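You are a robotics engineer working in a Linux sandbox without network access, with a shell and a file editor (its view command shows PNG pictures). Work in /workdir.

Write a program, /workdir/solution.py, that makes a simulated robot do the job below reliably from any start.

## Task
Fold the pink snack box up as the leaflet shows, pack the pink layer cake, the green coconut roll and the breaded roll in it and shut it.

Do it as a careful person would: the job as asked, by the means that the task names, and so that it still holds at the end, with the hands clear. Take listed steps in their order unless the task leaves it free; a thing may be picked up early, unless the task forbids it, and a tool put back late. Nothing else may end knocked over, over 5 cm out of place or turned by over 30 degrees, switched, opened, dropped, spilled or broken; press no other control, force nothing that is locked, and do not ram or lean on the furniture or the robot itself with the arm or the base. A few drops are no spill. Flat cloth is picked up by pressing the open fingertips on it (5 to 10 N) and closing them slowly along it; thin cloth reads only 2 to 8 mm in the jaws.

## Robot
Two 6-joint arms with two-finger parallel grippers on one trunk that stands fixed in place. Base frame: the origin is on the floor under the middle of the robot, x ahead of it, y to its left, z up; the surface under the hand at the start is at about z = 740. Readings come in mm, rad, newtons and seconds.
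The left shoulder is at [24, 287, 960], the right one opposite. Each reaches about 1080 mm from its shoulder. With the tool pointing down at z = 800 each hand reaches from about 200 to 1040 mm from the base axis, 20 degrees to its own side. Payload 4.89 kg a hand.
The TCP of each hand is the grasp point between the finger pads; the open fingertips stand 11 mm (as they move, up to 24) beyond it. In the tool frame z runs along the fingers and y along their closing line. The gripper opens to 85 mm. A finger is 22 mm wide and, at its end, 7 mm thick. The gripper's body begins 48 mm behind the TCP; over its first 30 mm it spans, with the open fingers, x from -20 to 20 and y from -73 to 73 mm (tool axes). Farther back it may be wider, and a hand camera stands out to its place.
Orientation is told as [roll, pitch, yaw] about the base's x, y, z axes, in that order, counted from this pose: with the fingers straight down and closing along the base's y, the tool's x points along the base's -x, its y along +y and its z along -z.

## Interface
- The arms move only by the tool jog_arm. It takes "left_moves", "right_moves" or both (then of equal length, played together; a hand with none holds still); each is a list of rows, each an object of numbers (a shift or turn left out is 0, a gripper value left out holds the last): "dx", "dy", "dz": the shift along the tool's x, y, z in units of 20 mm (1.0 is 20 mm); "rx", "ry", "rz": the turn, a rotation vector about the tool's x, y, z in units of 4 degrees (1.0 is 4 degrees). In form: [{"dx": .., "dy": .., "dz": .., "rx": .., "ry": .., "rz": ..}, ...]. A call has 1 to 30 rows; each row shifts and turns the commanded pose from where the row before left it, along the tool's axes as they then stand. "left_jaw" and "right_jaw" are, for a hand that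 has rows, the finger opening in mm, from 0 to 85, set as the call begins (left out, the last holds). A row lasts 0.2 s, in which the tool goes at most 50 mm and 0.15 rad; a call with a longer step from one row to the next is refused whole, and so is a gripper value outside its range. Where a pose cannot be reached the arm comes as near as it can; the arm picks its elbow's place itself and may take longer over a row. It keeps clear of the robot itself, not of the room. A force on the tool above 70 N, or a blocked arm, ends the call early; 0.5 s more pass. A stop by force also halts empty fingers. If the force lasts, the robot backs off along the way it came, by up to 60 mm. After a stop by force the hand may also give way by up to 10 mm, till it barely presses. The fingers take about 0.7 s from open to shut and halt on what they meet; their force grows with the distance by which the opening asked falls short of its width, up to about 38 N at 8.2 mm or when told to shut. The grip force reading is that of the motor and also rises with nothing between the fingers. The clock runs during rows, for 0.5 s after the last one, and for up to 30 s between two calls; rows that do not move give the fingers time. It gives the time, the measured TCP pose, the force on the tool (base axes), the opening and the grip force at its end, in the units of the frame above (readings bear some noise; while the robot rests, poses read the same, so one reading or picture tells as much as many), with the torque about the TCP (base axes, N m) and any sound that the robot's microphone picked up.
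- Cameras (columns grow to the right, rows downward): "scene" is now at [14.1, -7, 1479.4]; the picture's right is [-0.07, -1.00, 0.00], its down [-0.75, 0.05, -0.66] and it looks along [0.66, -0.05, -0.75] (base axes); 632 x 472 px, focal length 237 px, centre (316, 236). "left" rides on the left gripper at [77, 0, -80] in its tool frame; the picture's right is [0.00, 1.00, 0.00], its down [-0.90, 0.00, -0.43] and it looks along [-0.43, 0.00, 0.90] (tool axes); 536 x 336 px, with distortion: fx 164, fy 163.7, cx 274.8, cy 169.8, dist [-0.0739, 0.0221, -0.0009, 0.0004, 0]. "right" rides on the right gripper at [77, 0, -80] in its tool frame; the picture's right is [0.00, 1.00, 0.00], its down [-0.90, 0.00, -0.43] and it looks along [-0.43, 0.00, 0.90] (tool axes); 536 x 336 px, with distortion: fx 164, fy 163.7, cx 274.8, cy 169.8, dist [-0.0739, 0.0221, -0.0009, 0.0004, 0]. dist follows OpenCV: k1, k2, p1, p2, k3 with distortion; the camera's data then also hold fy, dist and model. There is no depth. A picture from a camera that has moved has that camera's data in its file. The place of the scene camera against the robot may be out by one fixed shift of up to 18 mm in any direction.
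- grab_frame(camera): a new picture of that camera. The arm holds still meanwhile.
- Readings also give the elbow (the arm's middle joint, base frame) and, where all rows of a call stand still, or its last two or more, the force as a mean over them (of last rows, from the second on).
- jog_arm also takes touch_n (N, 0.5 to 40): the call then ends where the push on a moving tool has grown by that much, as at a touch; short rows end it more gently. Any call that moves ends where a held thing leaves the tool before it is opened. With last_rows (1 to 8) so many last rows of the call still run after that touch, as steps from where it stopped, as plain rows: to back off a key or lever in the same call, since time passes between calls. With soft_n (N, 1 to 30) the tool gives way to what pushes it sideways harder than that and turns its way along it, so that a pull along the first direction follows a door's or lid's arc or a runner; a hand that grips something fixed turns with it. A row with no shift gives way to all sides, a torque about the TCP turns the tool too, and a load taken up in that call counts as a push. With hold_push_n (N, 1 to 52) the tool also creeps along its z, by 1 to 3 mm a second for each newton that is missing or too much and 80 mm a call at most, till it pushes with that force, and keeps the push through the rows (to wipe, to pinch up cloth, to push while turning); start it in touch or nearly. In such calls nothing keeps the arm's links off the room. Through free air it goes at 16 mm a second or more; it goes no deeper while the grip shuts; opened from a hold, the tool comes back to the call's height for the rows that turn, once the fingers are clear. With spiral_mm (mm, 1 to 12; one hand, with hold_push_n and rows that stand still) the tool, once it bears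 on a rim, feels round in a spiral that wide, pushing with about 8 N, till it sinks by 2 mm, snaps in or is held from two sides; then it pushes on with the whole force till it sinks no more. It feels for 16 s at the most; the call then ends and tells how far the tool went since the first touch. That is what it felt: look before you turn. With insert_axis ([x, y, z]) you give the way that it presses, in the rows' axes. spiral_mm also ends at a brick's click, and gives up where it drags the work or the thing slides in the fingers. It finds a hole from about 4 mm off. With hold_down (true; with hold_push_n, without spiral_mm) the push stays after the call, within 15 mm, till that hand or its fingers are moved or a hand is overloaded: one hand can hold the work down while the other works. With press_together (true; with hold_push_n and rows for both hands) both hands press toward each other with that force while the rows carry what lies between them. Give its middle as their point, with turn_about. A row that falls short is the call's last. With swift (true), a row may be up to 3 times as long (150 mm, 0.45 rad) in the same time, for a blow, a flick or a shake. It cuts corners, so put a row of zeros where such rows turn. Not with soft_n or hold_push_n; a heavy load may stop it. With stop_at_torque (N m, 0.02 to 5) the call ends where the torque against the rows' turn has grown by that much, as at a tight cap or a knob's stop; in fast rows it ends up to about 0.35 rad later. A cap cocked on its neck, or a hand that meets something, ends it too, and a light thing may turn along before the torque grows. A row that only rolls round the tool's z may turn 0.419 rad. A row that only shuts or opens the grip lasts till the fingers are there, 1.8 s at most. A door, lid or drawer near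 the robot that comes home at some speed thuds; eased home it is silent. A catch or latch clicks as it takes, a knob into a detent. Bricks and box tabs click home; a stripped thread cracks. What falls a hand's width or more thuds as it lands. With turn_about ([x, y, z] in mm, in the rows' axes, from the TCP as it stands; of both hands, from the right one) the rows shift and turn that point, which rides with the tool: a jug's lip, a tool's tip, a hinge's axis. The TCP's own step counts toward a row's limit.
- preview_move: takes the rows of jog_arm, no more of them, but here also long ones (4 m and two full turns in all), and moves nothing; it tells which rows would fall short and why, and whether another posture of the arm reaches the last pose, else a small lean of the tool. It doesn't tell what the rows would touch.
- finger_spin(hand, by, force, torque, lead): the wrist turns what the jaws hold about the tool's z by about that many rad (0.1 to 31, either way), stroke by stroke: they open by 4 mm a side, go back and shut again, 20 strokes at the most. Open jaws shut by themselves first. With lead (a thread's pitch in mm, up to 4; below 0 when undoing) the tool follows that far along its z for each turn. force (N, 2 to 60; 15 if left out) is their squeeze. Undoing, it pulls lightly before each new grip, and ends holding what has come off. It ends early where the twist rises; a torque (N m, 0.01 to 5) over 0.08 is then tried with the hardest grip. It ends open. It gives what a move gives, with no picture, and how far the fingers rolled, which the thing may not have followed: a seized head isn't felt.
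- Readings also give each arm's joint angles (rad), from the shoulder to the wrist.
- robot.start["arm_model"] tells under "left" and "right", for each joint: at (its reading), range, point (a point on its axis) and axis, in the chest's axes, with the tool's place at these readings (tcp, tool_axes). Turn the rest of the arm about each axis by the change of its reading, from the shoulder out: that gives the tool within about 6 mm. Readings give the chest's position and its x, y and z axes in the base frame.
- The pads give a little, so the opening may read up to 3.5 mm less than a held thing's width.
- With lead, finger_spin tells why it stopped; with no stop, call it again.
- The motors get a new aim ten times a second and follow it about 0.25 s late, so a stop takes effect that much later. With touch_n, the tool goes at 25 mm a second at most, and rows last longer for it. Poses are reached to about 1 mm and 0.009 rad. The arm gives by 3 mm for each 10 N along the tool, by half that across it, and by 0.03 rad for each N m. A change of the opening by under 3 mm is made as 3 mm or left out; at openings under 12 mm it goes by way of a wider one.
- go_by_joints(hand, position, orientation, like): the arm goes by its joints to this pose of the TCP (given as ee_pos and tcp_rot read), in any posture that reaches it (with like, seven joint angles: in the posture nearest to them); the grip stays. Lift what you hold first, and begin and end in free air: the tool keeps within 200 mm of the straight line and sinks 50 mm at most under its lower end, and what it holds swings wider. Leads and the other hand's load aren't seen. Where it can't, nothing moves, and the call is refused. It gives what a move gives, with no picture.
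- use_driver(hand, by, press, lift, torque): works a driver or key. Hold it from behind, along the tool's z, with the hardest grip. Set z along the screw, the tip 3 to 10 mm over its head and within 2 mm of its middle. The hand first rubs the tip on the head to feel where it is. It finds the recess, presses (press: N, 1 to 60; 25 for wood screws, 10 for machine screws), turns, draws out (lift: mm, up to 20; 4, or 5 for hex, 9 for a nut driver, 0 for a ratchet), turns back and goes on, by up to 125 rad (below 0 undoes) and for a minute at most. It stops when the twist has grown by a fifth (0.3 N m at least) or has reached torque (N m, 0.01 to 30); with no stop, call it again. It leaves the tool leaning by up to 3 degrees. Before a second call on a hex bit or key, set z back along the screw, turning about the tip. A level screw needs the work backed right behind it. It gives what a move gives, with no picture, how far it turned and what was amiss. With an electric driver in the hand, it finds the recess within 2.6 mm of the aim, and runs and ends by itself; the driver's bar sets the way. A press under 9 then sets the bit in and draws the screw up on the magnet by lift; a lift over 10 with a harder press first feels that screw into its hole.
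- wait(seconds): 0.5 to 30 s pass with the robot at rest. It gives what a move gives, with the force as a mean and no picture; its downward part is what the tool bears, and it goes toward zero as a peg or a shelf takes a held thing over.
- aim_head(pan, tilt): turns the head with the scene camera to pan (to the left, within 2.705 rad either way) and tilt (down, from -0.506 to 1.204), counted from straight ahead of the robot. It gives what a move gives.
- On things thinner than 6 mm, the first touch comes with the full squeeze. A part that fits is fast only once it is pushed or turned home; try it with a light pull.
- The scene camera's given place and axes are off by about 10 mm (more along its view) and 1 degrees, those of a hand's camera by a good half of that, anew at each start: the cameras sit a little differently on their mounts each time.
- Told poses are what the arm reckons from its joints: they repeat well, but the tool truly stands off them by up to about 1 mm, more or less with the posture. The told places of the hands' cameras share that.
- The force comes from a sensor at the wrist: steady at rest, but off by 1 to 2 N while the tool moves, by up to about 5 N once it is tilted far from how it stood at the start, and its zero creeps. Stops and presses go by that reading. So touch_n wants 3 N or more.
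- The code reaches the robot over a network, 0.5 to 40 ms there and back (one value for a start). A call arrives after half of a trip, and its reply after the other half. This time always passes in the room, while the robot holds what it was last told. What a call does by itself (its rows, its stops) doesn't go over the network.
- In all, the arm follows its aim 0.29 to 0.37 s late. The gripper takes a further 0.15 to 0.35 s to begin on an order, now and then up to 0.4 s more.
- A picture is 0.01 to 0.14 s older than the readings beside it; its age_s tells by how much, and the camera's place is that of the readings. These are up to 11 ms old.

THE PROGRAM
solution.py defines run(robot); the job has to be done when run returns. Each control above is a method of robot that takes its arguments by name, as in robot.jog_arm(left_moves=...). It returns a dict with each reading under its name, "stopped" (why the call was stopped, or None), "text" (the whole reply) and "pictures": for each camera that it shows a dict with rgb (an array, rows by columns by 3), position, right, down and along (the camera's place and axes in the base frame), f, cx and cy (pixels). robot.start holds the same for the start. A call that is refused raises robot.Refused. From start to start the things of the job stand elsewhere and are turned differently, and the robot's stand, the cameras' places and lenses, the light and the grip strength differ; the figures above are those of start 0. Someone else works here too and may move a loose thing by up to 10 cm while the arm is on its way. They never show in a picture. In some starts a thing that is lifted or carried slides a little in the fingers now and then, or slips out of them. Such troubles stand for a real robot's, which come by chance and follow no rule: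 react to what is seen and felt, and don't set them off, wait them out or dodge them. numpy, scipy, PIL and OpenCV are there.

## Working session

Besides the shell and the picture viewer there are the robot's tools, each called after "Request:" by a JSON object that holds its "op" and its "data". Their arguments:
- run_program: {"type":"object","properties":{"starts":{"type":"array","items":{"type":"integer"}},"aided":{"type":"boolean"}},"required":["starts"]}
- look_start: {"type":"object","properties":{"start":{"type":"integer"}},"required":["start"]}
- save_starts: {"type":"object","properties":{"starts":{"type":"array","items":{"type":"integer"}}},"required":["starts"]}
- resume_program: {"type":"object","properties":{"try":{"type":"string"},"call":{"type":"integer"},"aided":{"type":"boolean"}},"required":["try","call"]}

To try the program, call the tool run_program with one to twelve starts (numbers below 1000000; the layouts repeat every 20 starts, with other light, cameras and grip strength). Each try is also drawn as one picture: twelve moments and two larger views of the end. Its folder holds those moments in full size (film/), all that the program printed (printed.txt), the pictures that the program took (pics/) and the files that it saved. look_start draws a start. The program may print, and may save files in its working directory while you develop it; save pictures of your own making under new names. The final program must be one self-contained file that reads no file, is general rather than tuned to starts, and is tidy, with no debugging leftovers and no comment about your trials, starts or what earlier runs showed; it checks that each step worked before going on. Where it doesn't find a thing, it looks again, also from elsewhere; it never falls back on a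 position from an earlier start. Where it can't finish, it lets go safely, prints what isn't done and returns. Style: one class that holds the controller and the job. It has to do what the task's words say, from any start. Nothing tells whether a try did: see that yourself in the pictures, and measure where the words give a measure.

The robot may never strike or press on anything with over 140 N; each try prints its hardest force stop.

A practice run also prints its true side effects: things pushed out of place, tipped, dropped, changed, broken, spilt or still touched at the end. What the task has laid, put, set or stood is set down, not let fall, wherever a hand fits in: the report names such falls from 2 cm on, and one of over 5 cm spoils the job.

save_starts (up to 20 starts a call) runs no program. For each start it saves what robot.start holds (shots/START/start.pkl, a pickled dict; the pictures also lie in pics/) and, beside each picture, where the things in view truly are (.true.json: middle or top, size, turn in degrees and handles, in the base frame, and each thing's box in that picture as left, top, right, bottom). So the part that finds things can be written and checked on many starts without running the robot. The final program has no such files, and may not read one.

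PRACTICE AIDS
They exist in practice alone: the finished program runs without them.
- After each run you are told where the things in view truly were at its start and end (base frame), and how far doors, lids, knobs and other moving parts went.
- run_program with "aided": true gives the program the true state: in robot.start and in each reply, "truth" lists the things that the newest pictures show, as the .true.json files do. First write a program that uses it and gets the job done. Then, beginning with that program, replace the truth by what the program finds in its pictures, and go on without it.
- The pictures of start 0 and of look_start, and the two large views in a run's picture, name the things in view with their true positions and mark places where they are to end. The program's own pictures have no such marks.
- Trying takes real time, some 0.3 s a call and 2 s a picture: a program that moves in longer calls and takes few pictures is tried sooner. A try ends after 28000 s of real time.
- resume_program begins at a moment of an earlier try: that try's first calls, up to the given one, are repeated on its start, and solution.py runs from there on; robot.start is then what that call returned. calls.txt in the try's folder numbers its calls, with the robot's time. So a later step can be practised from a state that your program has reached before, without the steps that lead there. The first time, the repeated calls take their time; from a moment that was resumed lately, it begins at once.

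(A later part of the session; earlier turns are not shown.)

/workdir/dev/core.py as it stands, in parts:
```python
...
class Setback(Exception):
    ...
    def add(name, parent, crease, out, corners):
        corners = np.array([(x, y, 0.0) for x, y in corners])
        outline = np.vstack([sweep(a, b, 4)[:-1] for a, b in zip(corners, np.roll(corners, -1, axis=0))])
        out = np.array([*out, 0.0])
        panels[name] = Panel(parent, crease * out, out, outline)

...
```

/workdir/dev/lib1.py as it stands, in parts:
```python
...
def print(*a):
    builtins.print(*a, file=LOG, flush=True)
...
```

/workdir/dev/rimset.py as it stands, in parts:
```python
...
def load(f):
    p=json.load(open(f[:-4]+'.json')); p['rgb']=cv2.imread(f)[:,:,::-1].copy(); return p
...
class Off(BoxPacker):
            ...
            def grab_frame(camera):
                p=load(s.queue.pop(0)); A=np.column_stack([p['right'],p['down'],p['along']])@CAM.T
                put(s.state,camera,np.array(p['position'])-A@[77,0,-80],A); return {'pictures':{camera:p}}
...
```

View /workdir/runs/096_start635/film.png

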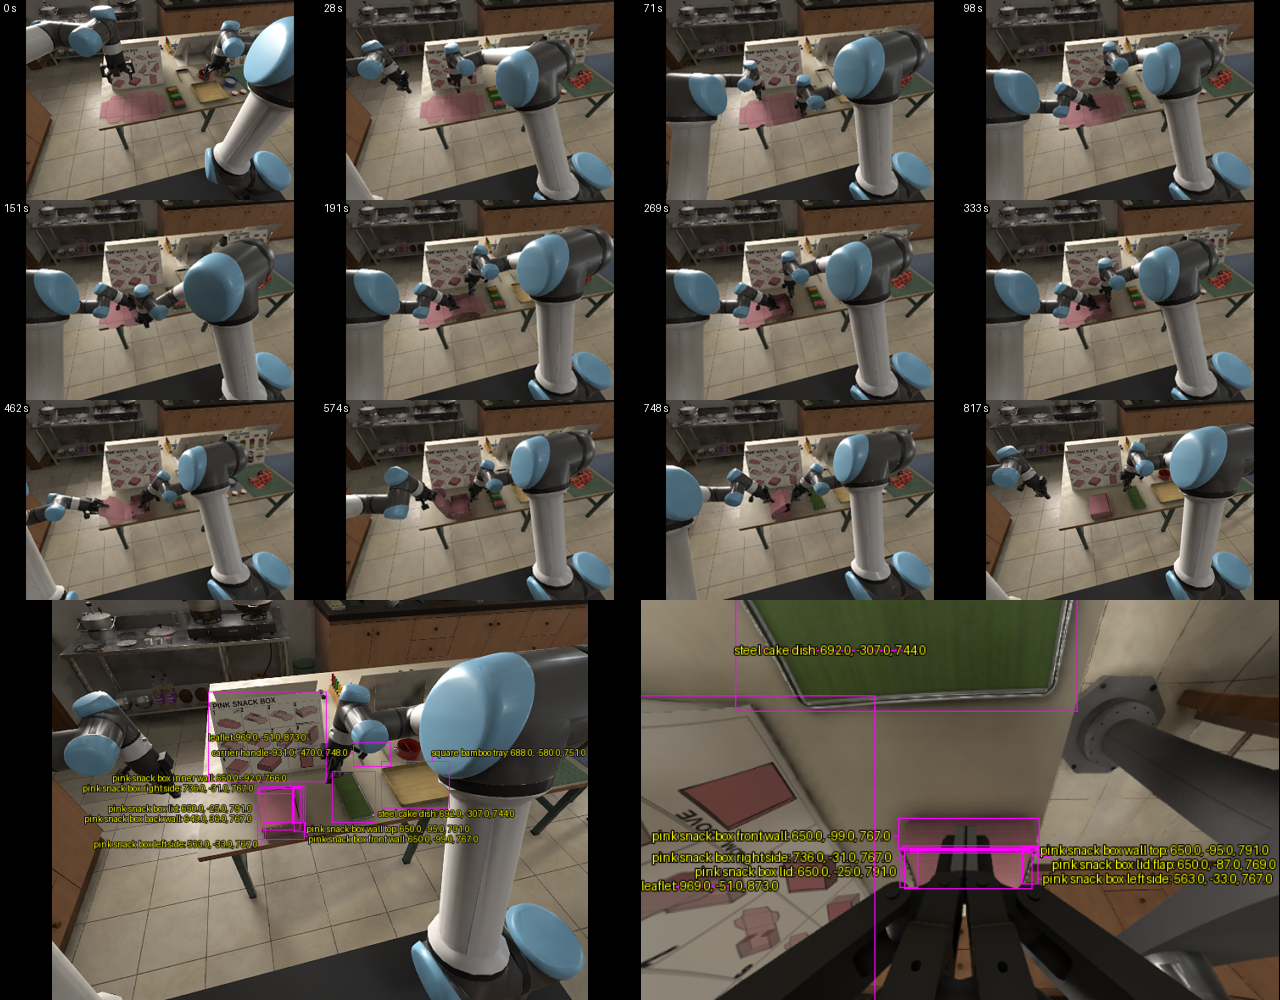

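Request:
{"op": "save_starts", "data": {"starts": [635]}}

```text
shots/635: start.pkl, pics/000_scene.true.json, pics/000_right.true.json, pics/000_left.true.json
```

Request:
{"op": "look_start", "data": {"start": 635}}

```text
time_s: 0.0
left_ee_pos: [558.9, 42.3, 1082.2]
left_tcp_rot: [0.0, -0.003, 0.0]
left_force: [0.0, 0.0, 0.0]
left_wrist_torque: [0.0, 0.0, 0.0]
left_gripper_width: 85.2
left_finger_force: 0.0
left_joint angles: [0.433, 0.29, 0.0, 1.393, 1.684, 1.573, 0.433]
left_elbow: [167.1, 363.0, 1367.0]
right_ee_pos: [588.2, -491.8, 989.1]
right_tcp_rot: [0.001, 0.0, 0.0]
right_force: [0.0, 0.0, 0.0]
right_wrist_torque: [0.0, 0.0, 0.0]
right_gripper_width: 85.2
right_finger_force: 0.1
right_joint angles: [-0.389, 0.127, 0.0, 1.838, 1.965, 1.571, -0.389]
right_elbow: [112.9, -434.1, 1382.0]
chest position: [-0.1, -0.0, 960.0]
chest axes: [[1.0, 0.0004, 0.0], [-0.0004, 1.0, 0.0], [0.0, 0.0, 1.0]]
head pan, tilt: [-0.253, 0.833]
pictures: runs/098_start635/pics/000_scene.png, runs/098_start635/pics/000_right.png, runs/098_start635/pics/000_left.png
```

```bash
cd /workdir && python - <<'E'
import json,glob
for s in list(range(20))+[635]:
    out=set()
    for f in glob.glob(f'/workdir/shots/{s}/pics/*.true.json'):
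        d=json.load(open(f))
        items=d if isinstance(d,list) else d.get('things',d)
        for t in items:
            if 'leaflet' in json.dumps(t): out.add(json.dumps({k:v for k,v in t.items() if k!='box'})[:200])
    print(s,out)
E
cat runs/096_start635/calls.txt | awk '{printf "%s:%s:%s ", $1,$2,substr($4,1,1)} END {print ""}' | head -c 2500; ls runs/096_start635/pics/*.png | xargs -n1 basename | tr '\n' ' '
```

```text
0 set()
1 set()
2 set()
3 set()
4 {'{"name": "leaflet", "centre": [924.0, 40.0, 873.0], "size": [420.0, 193.0, 265.0], "yaw": -90.0, "tilt": 0, "foot_top_z": [740.0, 1005.0]}'}
5 set()
6 set()
7 set()
8 set()
9 set()
10 set()
11 {'{"name": "leaflet", "centre": [924.0, 40.0, 873.0], "size": [420.0, 193.0, 265.0], "yaw": -90.0, "tilt": 0, "foot_top_z": [740.0, 1005.0]}'}
12 set()
13 set()
14 set()
15 set()
16 set()
17 set()
18 set()
19 set()
635 set()
1:1.4:j 2:1.5:g 3:4.8:j 4:8.3:j 5:8.3:g 6:11.8:j 7:11.8:g 8:14.6:j 9:14.7:g 10:17.5:j 11:17.5:g 12:18.7:j 13:21.1:j 14:21.1:g 15:22.0:j 16:25.5:j 17:28.2:j 18:28.2:g 19:32.5:j 20:32.5:g 21:35.4:j 22:35.4:g 23:38.2:j 24:38.3:g 25:41.9:j 26:41.9:g 27:43.4:j 28:43.4:g 29:44.8:j 30:44.8:g 31:46.2:j 32:47.8:j 33:48.7:j 34:50.1:j 35:50.1:g 36:52.3:j 37:56.7:j 38:58.0:j 39:59.4:j 40:63.8:j 41:65.0:j 42:70.9:j 43:72.1:j 44:73.7:j 45:75.2:j 46:76.4:j 47:78.2:j 48:80.1:j 49:81.5:j 50:81.5:g 51:82.6:j 52:82.6:g 53:85.4:j 54:89.7:j 55:91.4:j 56:92.4:j 57:93.2:j 58:94.1:j 59:94.1:g 60:97.7:j 61:100.2:j 62:101.9:j 63:102.9:w 64:103.7:j 65:106.8:j 66:110.8:j 67:112.3:w 68:115.3:j 69:122.0:j 70:123.8:j 71:132.3:w 72:135.2:j 73:136.4:j 74:137.8:j 75:138.7:j 76:142.1:j 77:142.2:g 78:143.3:j 79:144.1:j 80:147.6:j 81:149.2:j 82:150.8:j 83:151.8:w 84:152.7:j 85:155.9:j 86:159.9:j 87:161.5:w 88:164.5:j 89:171.2:j 90:173.0:j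 91:181.5:w 92:184.3:j 93:185.6:j 94:187.3:j 95:188.2:j 96:191.4:j 97:191.4:g 98:192.5:j 99:194.2:j 100:195.8:j 101:201.6:j 102:207.1:w 103:209.8:j 104:214.4:j 105:215.8:j 106:217.5:j 107:217.5:g 108:219.5:j 109:221.1:j 110:227.0:j 111:232.5:w 112:235.1:j 113:239.8:j 114:241.2:j 115:242.8:j 116:242.8:g 117:244.9:j 118:246.7:j 119:247.7:w 120:248.5:j 121:251.4:j 122:255.4:j 123:256.9:w 124:261.6:j 125:268.2:j 126:269.2:j 127:272.8:w 128:275.4:j 129:276.4:j 130:277.9:j 131:277.9:g 132:279.2:j 133:280.6:j 134:282.0:j 135:283.7:j 136:288.2:j 137:291.7:w 138:296.6:j 139:298.2:j 140:299.6:j 141:302.9:j 142:304.1:j 143:305.5:j 144:307.4:j 145:309.8:j 146:311.6:j 147:312.7:j 148:313.5:j 149:314.4:j 150:316.0:j 151:317.4:j 152:318.9:j 153:320.5:j 154:322.5:j 155:325.0:j 156:326.0:j 157:326.8:j 158:328.1:j 159:328.9:j 160:331.2:j 161:333.1:j 162:334.1:j 163:335.2:j 164:336.0:j 165:336.8:j 166:338.4:w 167:340.6:j 168:341.8:j 169:343.1:j 170:343.1:g 171:344.4:j 172:345.9:j 173:347.8:j 174:349.6:j 175:352.2:j 176:353.7:j 177:353.7:g 178:356.0:j 179:360.4:j 180:361.8:j 181:362.8:j 182:363.7:j 183:364.5:j 184:365.3:j 185:366.9:j 186:366.9:g 187:368.0:j 188:369.8:j 189:371.4:j 190:377.3:j 191:382.8:w 192:385.6:j 193:387.4:j 194:389.0:j 195:389.0:g 196:391.4:j 197:393.0:j 198:398.8:j 199:404.4:w 200:407.2:j 201:408.8:j 202:410.4:j 203:410.4:g 204:411.6:j 205:413.2:j 206:414.9:j 207:415.9:w 208:416.7:j 209:417.6:j 210:420.4:j 211:424.5:j 212:426.0:w 213:432.4:j 214:438.6:j 215:442.2:w 216:447.4:j 217:450.1:j 218:451.7:j 219:451.7:g 220:453.0:j 221:453.9:j 222:453.9:g 223:457.9000_left.png 000_right.png 000_scene.png 002_left.png 006_left.png 008_left.png 011_left.png 013_left.png 017_left.png 022_right.png 024_right.png 027_right.png 029_right.png 032_right.png 034_right.png 036_right.png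 042_right.png 062_right.png 064_right.png 072_right.png 096_right.png 121_right.png 133_right.png 144_right.png 161_right.png 204_right.png 212_right.png 221_left.png 231_left.png 240_left.png 258_left.png 261_left.png 272_right.png 282_right.png 292_right.png 301_right.png 311_left.png 313_left.png 333_right.png 335_right.png 337_right.png 338_right.png 340_right.png 355_right.png 357_right.png 365_right.png 368_right.png 370_right.png 371_right.png 373_right.png 384_right.png 386_right.png 394_right.png 397_right.png 399_right.png 400_right.png 402_right.png 413_right.png 415_right.png 423_right.png 425_right.png 430_right.png 438_left.png 457_right.png 472_right.png 
```

View /workdir/runs/098_start635/pics/000_scene.png

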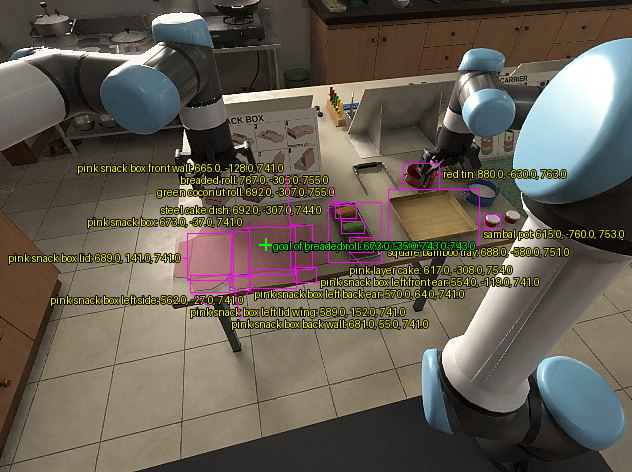

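```bash
cd /workdir && python - <<'E'
import cv2,glob,numpy as np
fs=sorted(glob.glob('runs/096_start635/film/*.png'))
ims=[cv2.imread(f) for f in fs]
print(ims[0].shape)
s=ims[0].shape[1]/632
x0,x1,y0,y1=[int(v*s) for v in (170,345,90,190)]
t=[]
for f,im in zip(fs,ims):
    c=cv2.resize(im[y0:y1,x0:x1],(525,300),interpolation=cv2.INTER_CUBIC)
    cv2.putText(c,f.split('/')[-1],(4,16),0,0.55,(0,255,255),1,cv2.LINE_AA)
    cv2.line(c,(441,0),(441,40),(0,255,0),1)
    t.append(c)
cv2.imwrite('v/leaf.png',np.vstack([np.hstack(t[i:i+3]) for i in range(0,12,3)]))
g=[cv2.cvtColor(cv2.resize(im,None,fx=4/s,fy=4/s,interpolation=cv2.INTER_CUBIC),cv2.COLOR_BGR2GRAY) for im in ims]
T=g[0][112*4:170*4,262*4:315*4]
for f,im in zip(fs,g):
    r=cv2.matchTemplate(im[102*4:180*4,252*4:325*4],T,cv2.TM_CCOEFF_NORMED)
    _,m,_,loc=cv2.minMaxLoc(r); print(f.split('/')[-1],round(m,2),(loc[0]-40)/4,(loc[1]-40)/4)
E
```

```text
(400, 640, 3)
00_0s.png 1.0 0.0 0.0
01_28s.png 0.28 0.75 -4.5
02_71s.png 0.72 -0.25 0.0
03_98s.png 0.22 -0.5 0.5
04_151s.png 0.71 0.0 0.0
05_191s.png 0.36 -0.5 0.0
06_269s.png 0.17 0.25 -0.25
07_333s.png 0.21 -0.75 0.0
08_462s.png 0.66 -0.25 0.0
09_574s.png 0.55 -0.5 0.0
10_748s.png 0.79 0.0 0.0
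11_817s.png 0.85 0.0 0.0
```

View /workdir/v/leaf.png

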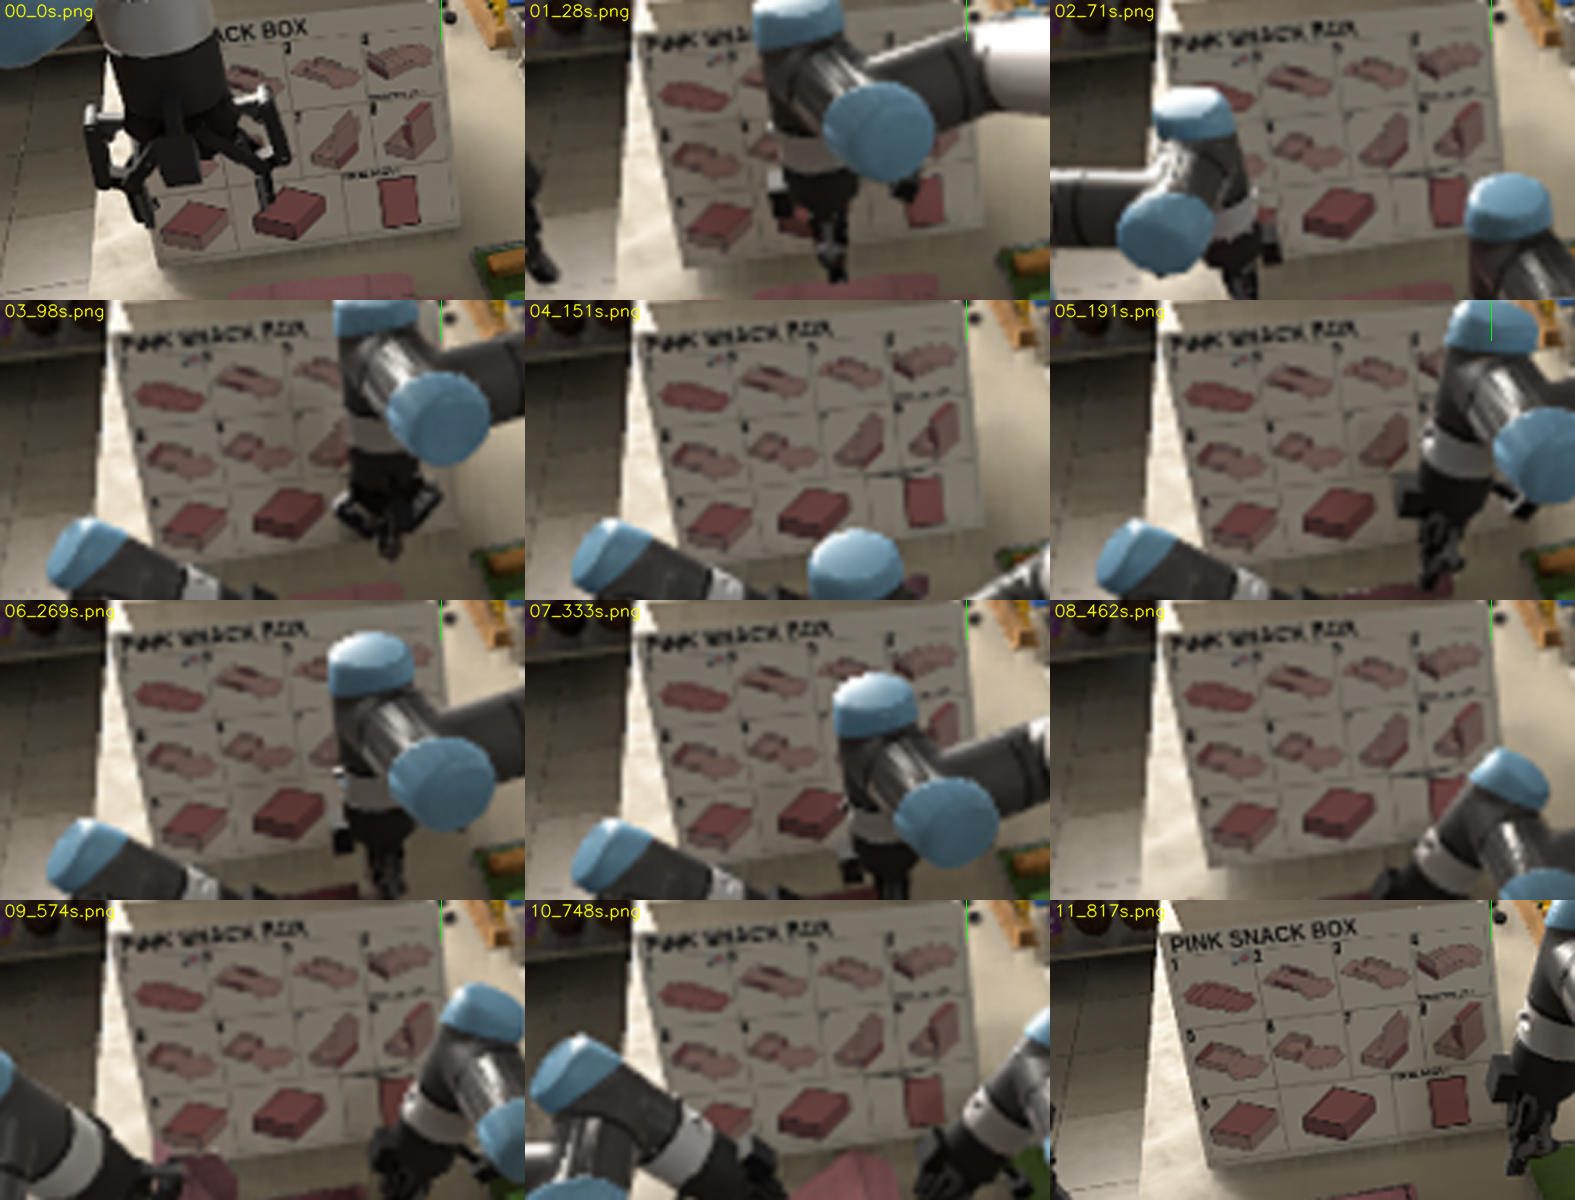

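```bash
cd /workdir && for d in runs/095_* runs/096_*; do echo "$(basename $d) $(ls $d/pics/*.png | grep -v 000_ | sed 's/.*_\(.\).*\.png/\1/' | tr -d '\n')"; done; python - <<'E'
import glob,cv2,numpy as np,re
rows=[]
for d in sorted(glob.glob('/workdir/runs/095_*')+glob.glob('/workdir/runs/096_*')):
    p=[f for f in sorted(glob.glob(d+'/pics/*.png')) if '/000_' not in f]
    s=''.join(f.split('_')[-1][0] for f in p)
    m=max(re.finditer('r+',s[30:]),key=lambda m:m.end()-m.start())
    q=p[30+m.start():30+m.end()]
    if len(q)>24:
        print(d,len(q))
        t=[]
        for f in q:
            im=cv2.resize(cv2.imread(f)[40:320,110:440],(132,112),interpolation=cv2.INTER_AREA)
            cv2.putText(im,d[-3:]+':'+f.split('/')[-1][:3],(2,11),0,0.38,(0,255,255),1,cv2.LINE_AA); t.append(im)
        while len(t)%12: t.append(t[0]*0)
        rows+= [np.hstack(t[i:i+12]) for i in range(0,len(t),12)]
cv2.imwrite('/workdir/v/extra.png',np.vstack(rows))
E
```

```text
095_start600 llllllrrrrrrrrrrrrrrrrrrlllllrrrrllrrrrrrrrrrrrrrrrrrrrrrrrlrr
095_start603 llllllrrrrrrrrrrrrrrrrrrlllllrrrrllrrrrrrrrrrrrrrrrrrrrrrrrrrrlrr
095_start605 llllllrrrrrrrrrrrrrrrrrrlllllrrrrllrrrrrrrrrrrrrrrrrrrrrrrrrrrlrr
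095_start606 llllllrrrrrrrrrrrrrrrrrrlllllrrrrllrrrrrrrrrrrrrrrrrrrrrrrrlrr
095_start609 llllllrrrrrrrrrrrrrrrrrrlllllrrrrllrrrrrrrrrrrrrrrrrrrrrrrrlrr
095_start610 llllllrrrrrrrrrrrrrrrrrrrlllllrrrrllrrrrrrrrrrrrrrrrrrrrrrrrlrr
095_start613 llllllrrrrrrrrrrrrrrrrrrlllllrrrrllrrrrrrrrrrrrrrrrrrrrrrrrlrr
095_start614 llllllrrrrrrrrrrrrrrrrrrlllllrrrrllrrrrrrrrrrrrrrrrrrrrrrrrlrr
095_start617 llllllrrrrrrrrrrrrrrrrrrlllllrrrrllrrrrrrrrrrrrrrrrrrrrrrrrlrr
095_start618 llllllrrrrrrrrrrrrrrrrrrlllllrrrrllrrrrrrrrrrrrrrrrrrrrrrrrrrrrrlrr
095_start628 llllllrrrrrrrrrrrrrrrrrrlllllrrrrllrrrrrrrrrrrrrrrrrrrrrrrrlrr
095_start632 llllllrrrrrrrrrrrrrrrrrrlllllrrrrllrrrrrrrrrrrrrrrrrrrrrrrrlrr
096_start621 llllllrrrrrrrrrrrrrrrrrrlllllrrrrllrrrrrrrrrrrrrrrrrrrrrrrrlrr
096_start622 llllllrrrrrrrrrrrrrrrrrrlllllrrrrllrrrrrrrrrrrrrrrrrrrrrrrrlrr
096_start624 llllllrrrrrrrrrrrrrrrrrrlllllrrrrllrrrrrrrrrrrrrrrrrrrrrrrrlrr
096_start627 llllllrrrrrrrrrrrrrrrrrrlllllrrrrllrrrrrrrrrrrrrrrrrrrrrrrrlrr
096_start631 llllllrrrrrrrrrrrrrrrrrrlllllrrrrllrrrrrrrrrrrrrrrrrrrrrrrrlrr
096_start635 llllllrrrrrrrrrrrrrrrrrrlllllrrrrllrrrrrrrrrrrrrrrrrrrrrrrrlrr
096_start636 llllllrrrrrrrrrrrrrrrrrrrrlllllrrrrllrrrrrrrrrrrrrrrrrrrrrrrrlrr
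096_start639 llllllrrrrrrrrrrrrrrrrrrlllllrrrrllrrrrrrrrrrrrrrrrrrrrrrrrlrr
/workdir/runs/095_start603 27
/workdir/runs/095_start605 27
/workdir/runs/095_start618 29
```

View /workdir/v/extra.png

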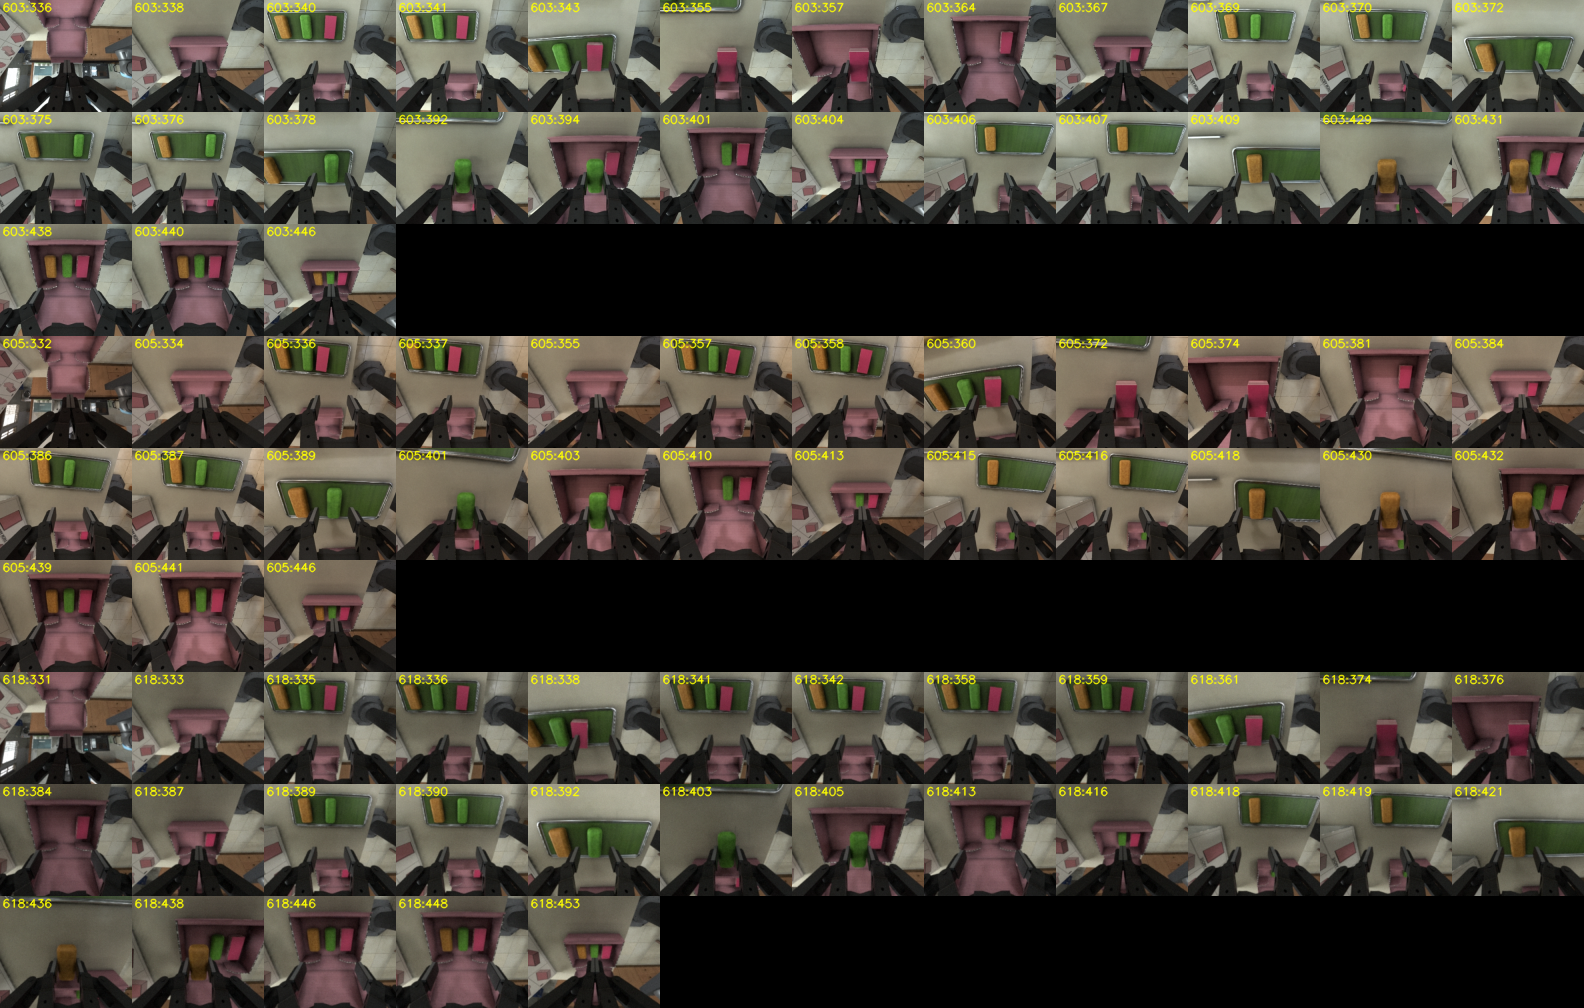

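```bash
cd /workdir && awk '$4=="grab_frame"{n++} n>=36 && n<=41 {print}' runs/095_start605/calls.txt
```

```text
286 607.8 s grab_frame
287 610.2 s jog_arm
288 610.2 s grab_frame
289 612.1 s jog_arm
290 612.2 s grab_frame
291 612.9 s grab_frame
292 617.4 s jog_arm
293 618.8 s jog_arm
294 621.0 s jog_arm
295 622.2 s jog_arm
296 623.3 s wait
297 624.3 s wait
298 625.3 s wait
299 626.4 s wait
300 627.4 s wait
301 628.4 s wait
302 631.0 s jog_arm
303 632.2 s jog_arm
304 633.9 s jog_arm
305 637.7 s jog_arm
306 638.5 s jog_arm
307 640.8 s jog_arm
308 640.8 s grab_frame
309 643.6 s jog_arm
310 643.6 s grab_frame
```

```bash
cd /workdir && cmp solution.py dev/solution_095.py && cat > solution.py <<'E'
def run(robot):
    s = robot.start
    print(s["stopped"], s["right_gripper_width"], s["right_finger_force"], s["right_ee_pos"], s["right_force"])
    robot.grab_frame(camera="right")
E
```

```text
(no output)
```

Request:
{"op": "resume_program", "data": {"try": "095_start605", "call": 302}}

```text
start 605: the program ran to its end; ended at 631 s after 1 calls; force stops 0; side effects: kue lapis is still touched; picture: runs/099_start605/film.png
truly, at the start (base frame, mm): pink snack box middle [655.0, 16.0, 741.0], turned 29.0 degrees; pink layer cake middle [562.0, -246.0, 754.0], turned -98.0 degrees; pink snack box inside top [654.0, 17.0, 743.0], turned 29.0 degrees; green coconut roll middle [637.0, -251.0, 755.0], turned -94.0 degrees; breaded roll middle [711.0, -256.0, 755.0], turned -90.0 degrees; steel cake dish middle [637.0, -251.0, 744.0], turned -94.0 degrees; pink snack box left back ear middle [513.0, 42.0, 741.0], turned to 0.0 degrees (shut 90.0, open 0.0); square bamboo tray middle [638.0, -480.0, 751.0], turned -90.0 degrees; pink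 snack box back wall middle [611.0, 96.0, 741.0], turned to -0.0 degrees (shut 90.0, open 0.0); pink snack box left front ear middle [602.0, -119.0, 741.0], turned to -0.0 degrees (shut 90.0, open 0.0); pink snack box left side middle [557.0, -38.0, 741.0], turned to -0.0 degrees (shut 90.0, open 0.0); pink snack box left lid wing middle [480.0, 126.0, 741.0], turned to 0.0 degrees (shut 90.0, open 0.0); pink snack box lid middle [569.0, 172.0, 741.0], turned to -0.0 degrees (shut 90.0, open 0.0); pink snack box right back ear middle [709.0, 150.0, 741.0], turned to 0.0 degrees (shut 90.0, open 0.0); pink snack box front wall middle [699.0, -65.0, 741.0], turned to -0.0 degrees (shut 90.0, open 0.0); pink snack box lid flap middle [530.0, 244.0, 741.0], turned to 0.0 degrees (shut 90.0, open 0.0)
truly, at the end (base frame, mm): pink snack box middle [600.0, 19.0, 742.0], turned 1.0 degrees; pink layer cake middle [581.0, -246.0, 754.0], turned -99.0 degrees; pink snack box inside top [600.0, 21.0, 743.0], turned 1.0 degrees; green coconut roll middle [637.0, -251.0, 755.0], turned -94.0 degrees; breaded roll middle [711.0, -256.0, 755.0], turned -90.0 degrees; steel cake dish middle [637.0, -251.0, 744.0], turned -94.0 degrees; pink snack box lid flap middle [597.0, 147.0, 908.0], turned to 62.1 degrees (shut 90.0, open 0.0); pink snack box lid middle [597.0, 141.0, 835.0], turned to 27.5 degrees (shut 90.0, open 0.0); pink snack box front wall middle [602.0, -48.0, 767.0], turned to 89.4 degrees (shut 90.0, open 0.0); pink snack box left front ear middle [545.0, -46.0, 767.0], turned to 89.6 degrees (shut 90.0, open 0.0); pink snack box wall top middle [602.0, -45.0, 791.0], turned to 93.2 degrees (shut 90.0, open 0.0); pink snack box inner wall middle [602.0, -41.0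, 766.0], turned to 86.0 degrees (shut 90.0, open 0.0); pink snack box right front ear middle [659.0, -43.0, 767.0], turned to 89.6 degrees (shut 90.0, open 0.0); pink snack box right lid wing middle [679.0, 127.0, 843.0], turned to 91.9 degrees (shut 90.0, open 0.0); pink snack box left lid wing middle [516.0, 123.0, 843.0], turned to 91.5 degrees (shut 90.0, open 0.0); square bamboo tray middle [638.0, -480.0, 751.0], turned -90.0 degrees
truly, parts that move: pink snack box left back ear turns from 90 (shut) to 0 (open) degrees: 0 at the start, -39.6 to 160.3 on the way, 93.9 at the end; pink snack box back wall turns from 90 (shut) to 0 (open) degrees: -0 at the start, -0 to 90.6 on the way, 43.9 at the end; pink snack box left front ear turns from 90 (shut) to 0 (open) degrees: -0 at the start, -39.6 to 154.4 on the way, 89.6 at the end; pink snack box left side turns from 90 (shut) to 0 (open) degrees: -0 at the start, -0 to 149.5 on the way, 89.9 at the end; pink snack box left lid wing turns from 90 (shut) to 0 (open) degrees: 0 at the start, 0 to 155.5 on the way, 91.5 at the end; pink snack box lid turns from 90 (shut) to 0 (open) degrees: -0 at the start, -0 to 31 on the way, 27.5 at the end; pink snack box right back ear turns from 90 (shut) to 0 (open) degrees: 0 at the start, -27.9 to 163.9 on the way, 96 at the end; pink snack box front wall turns from 90 (shut) to 0 (open) degrees: -0 at the start, -0 to 90.6 on the way, 89.4 at the end
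stopped in row 9 (right hand): the held thing left the tool; the commanded pose is now the measured one 64.0 1.2 [580.5, -245.7, 770.4] [0.4, -1.0, 0.9]
```

```bash
cd /workdir && cp dev/solution_095.py solution.py && cmp solution.py runs/096_start639/solution.py && python -m py_compile solution.py && echo "restored, identical to the tested file" && wc -l solution.py
```

```text
restored, identical to the tested file
1113 solution.py
```

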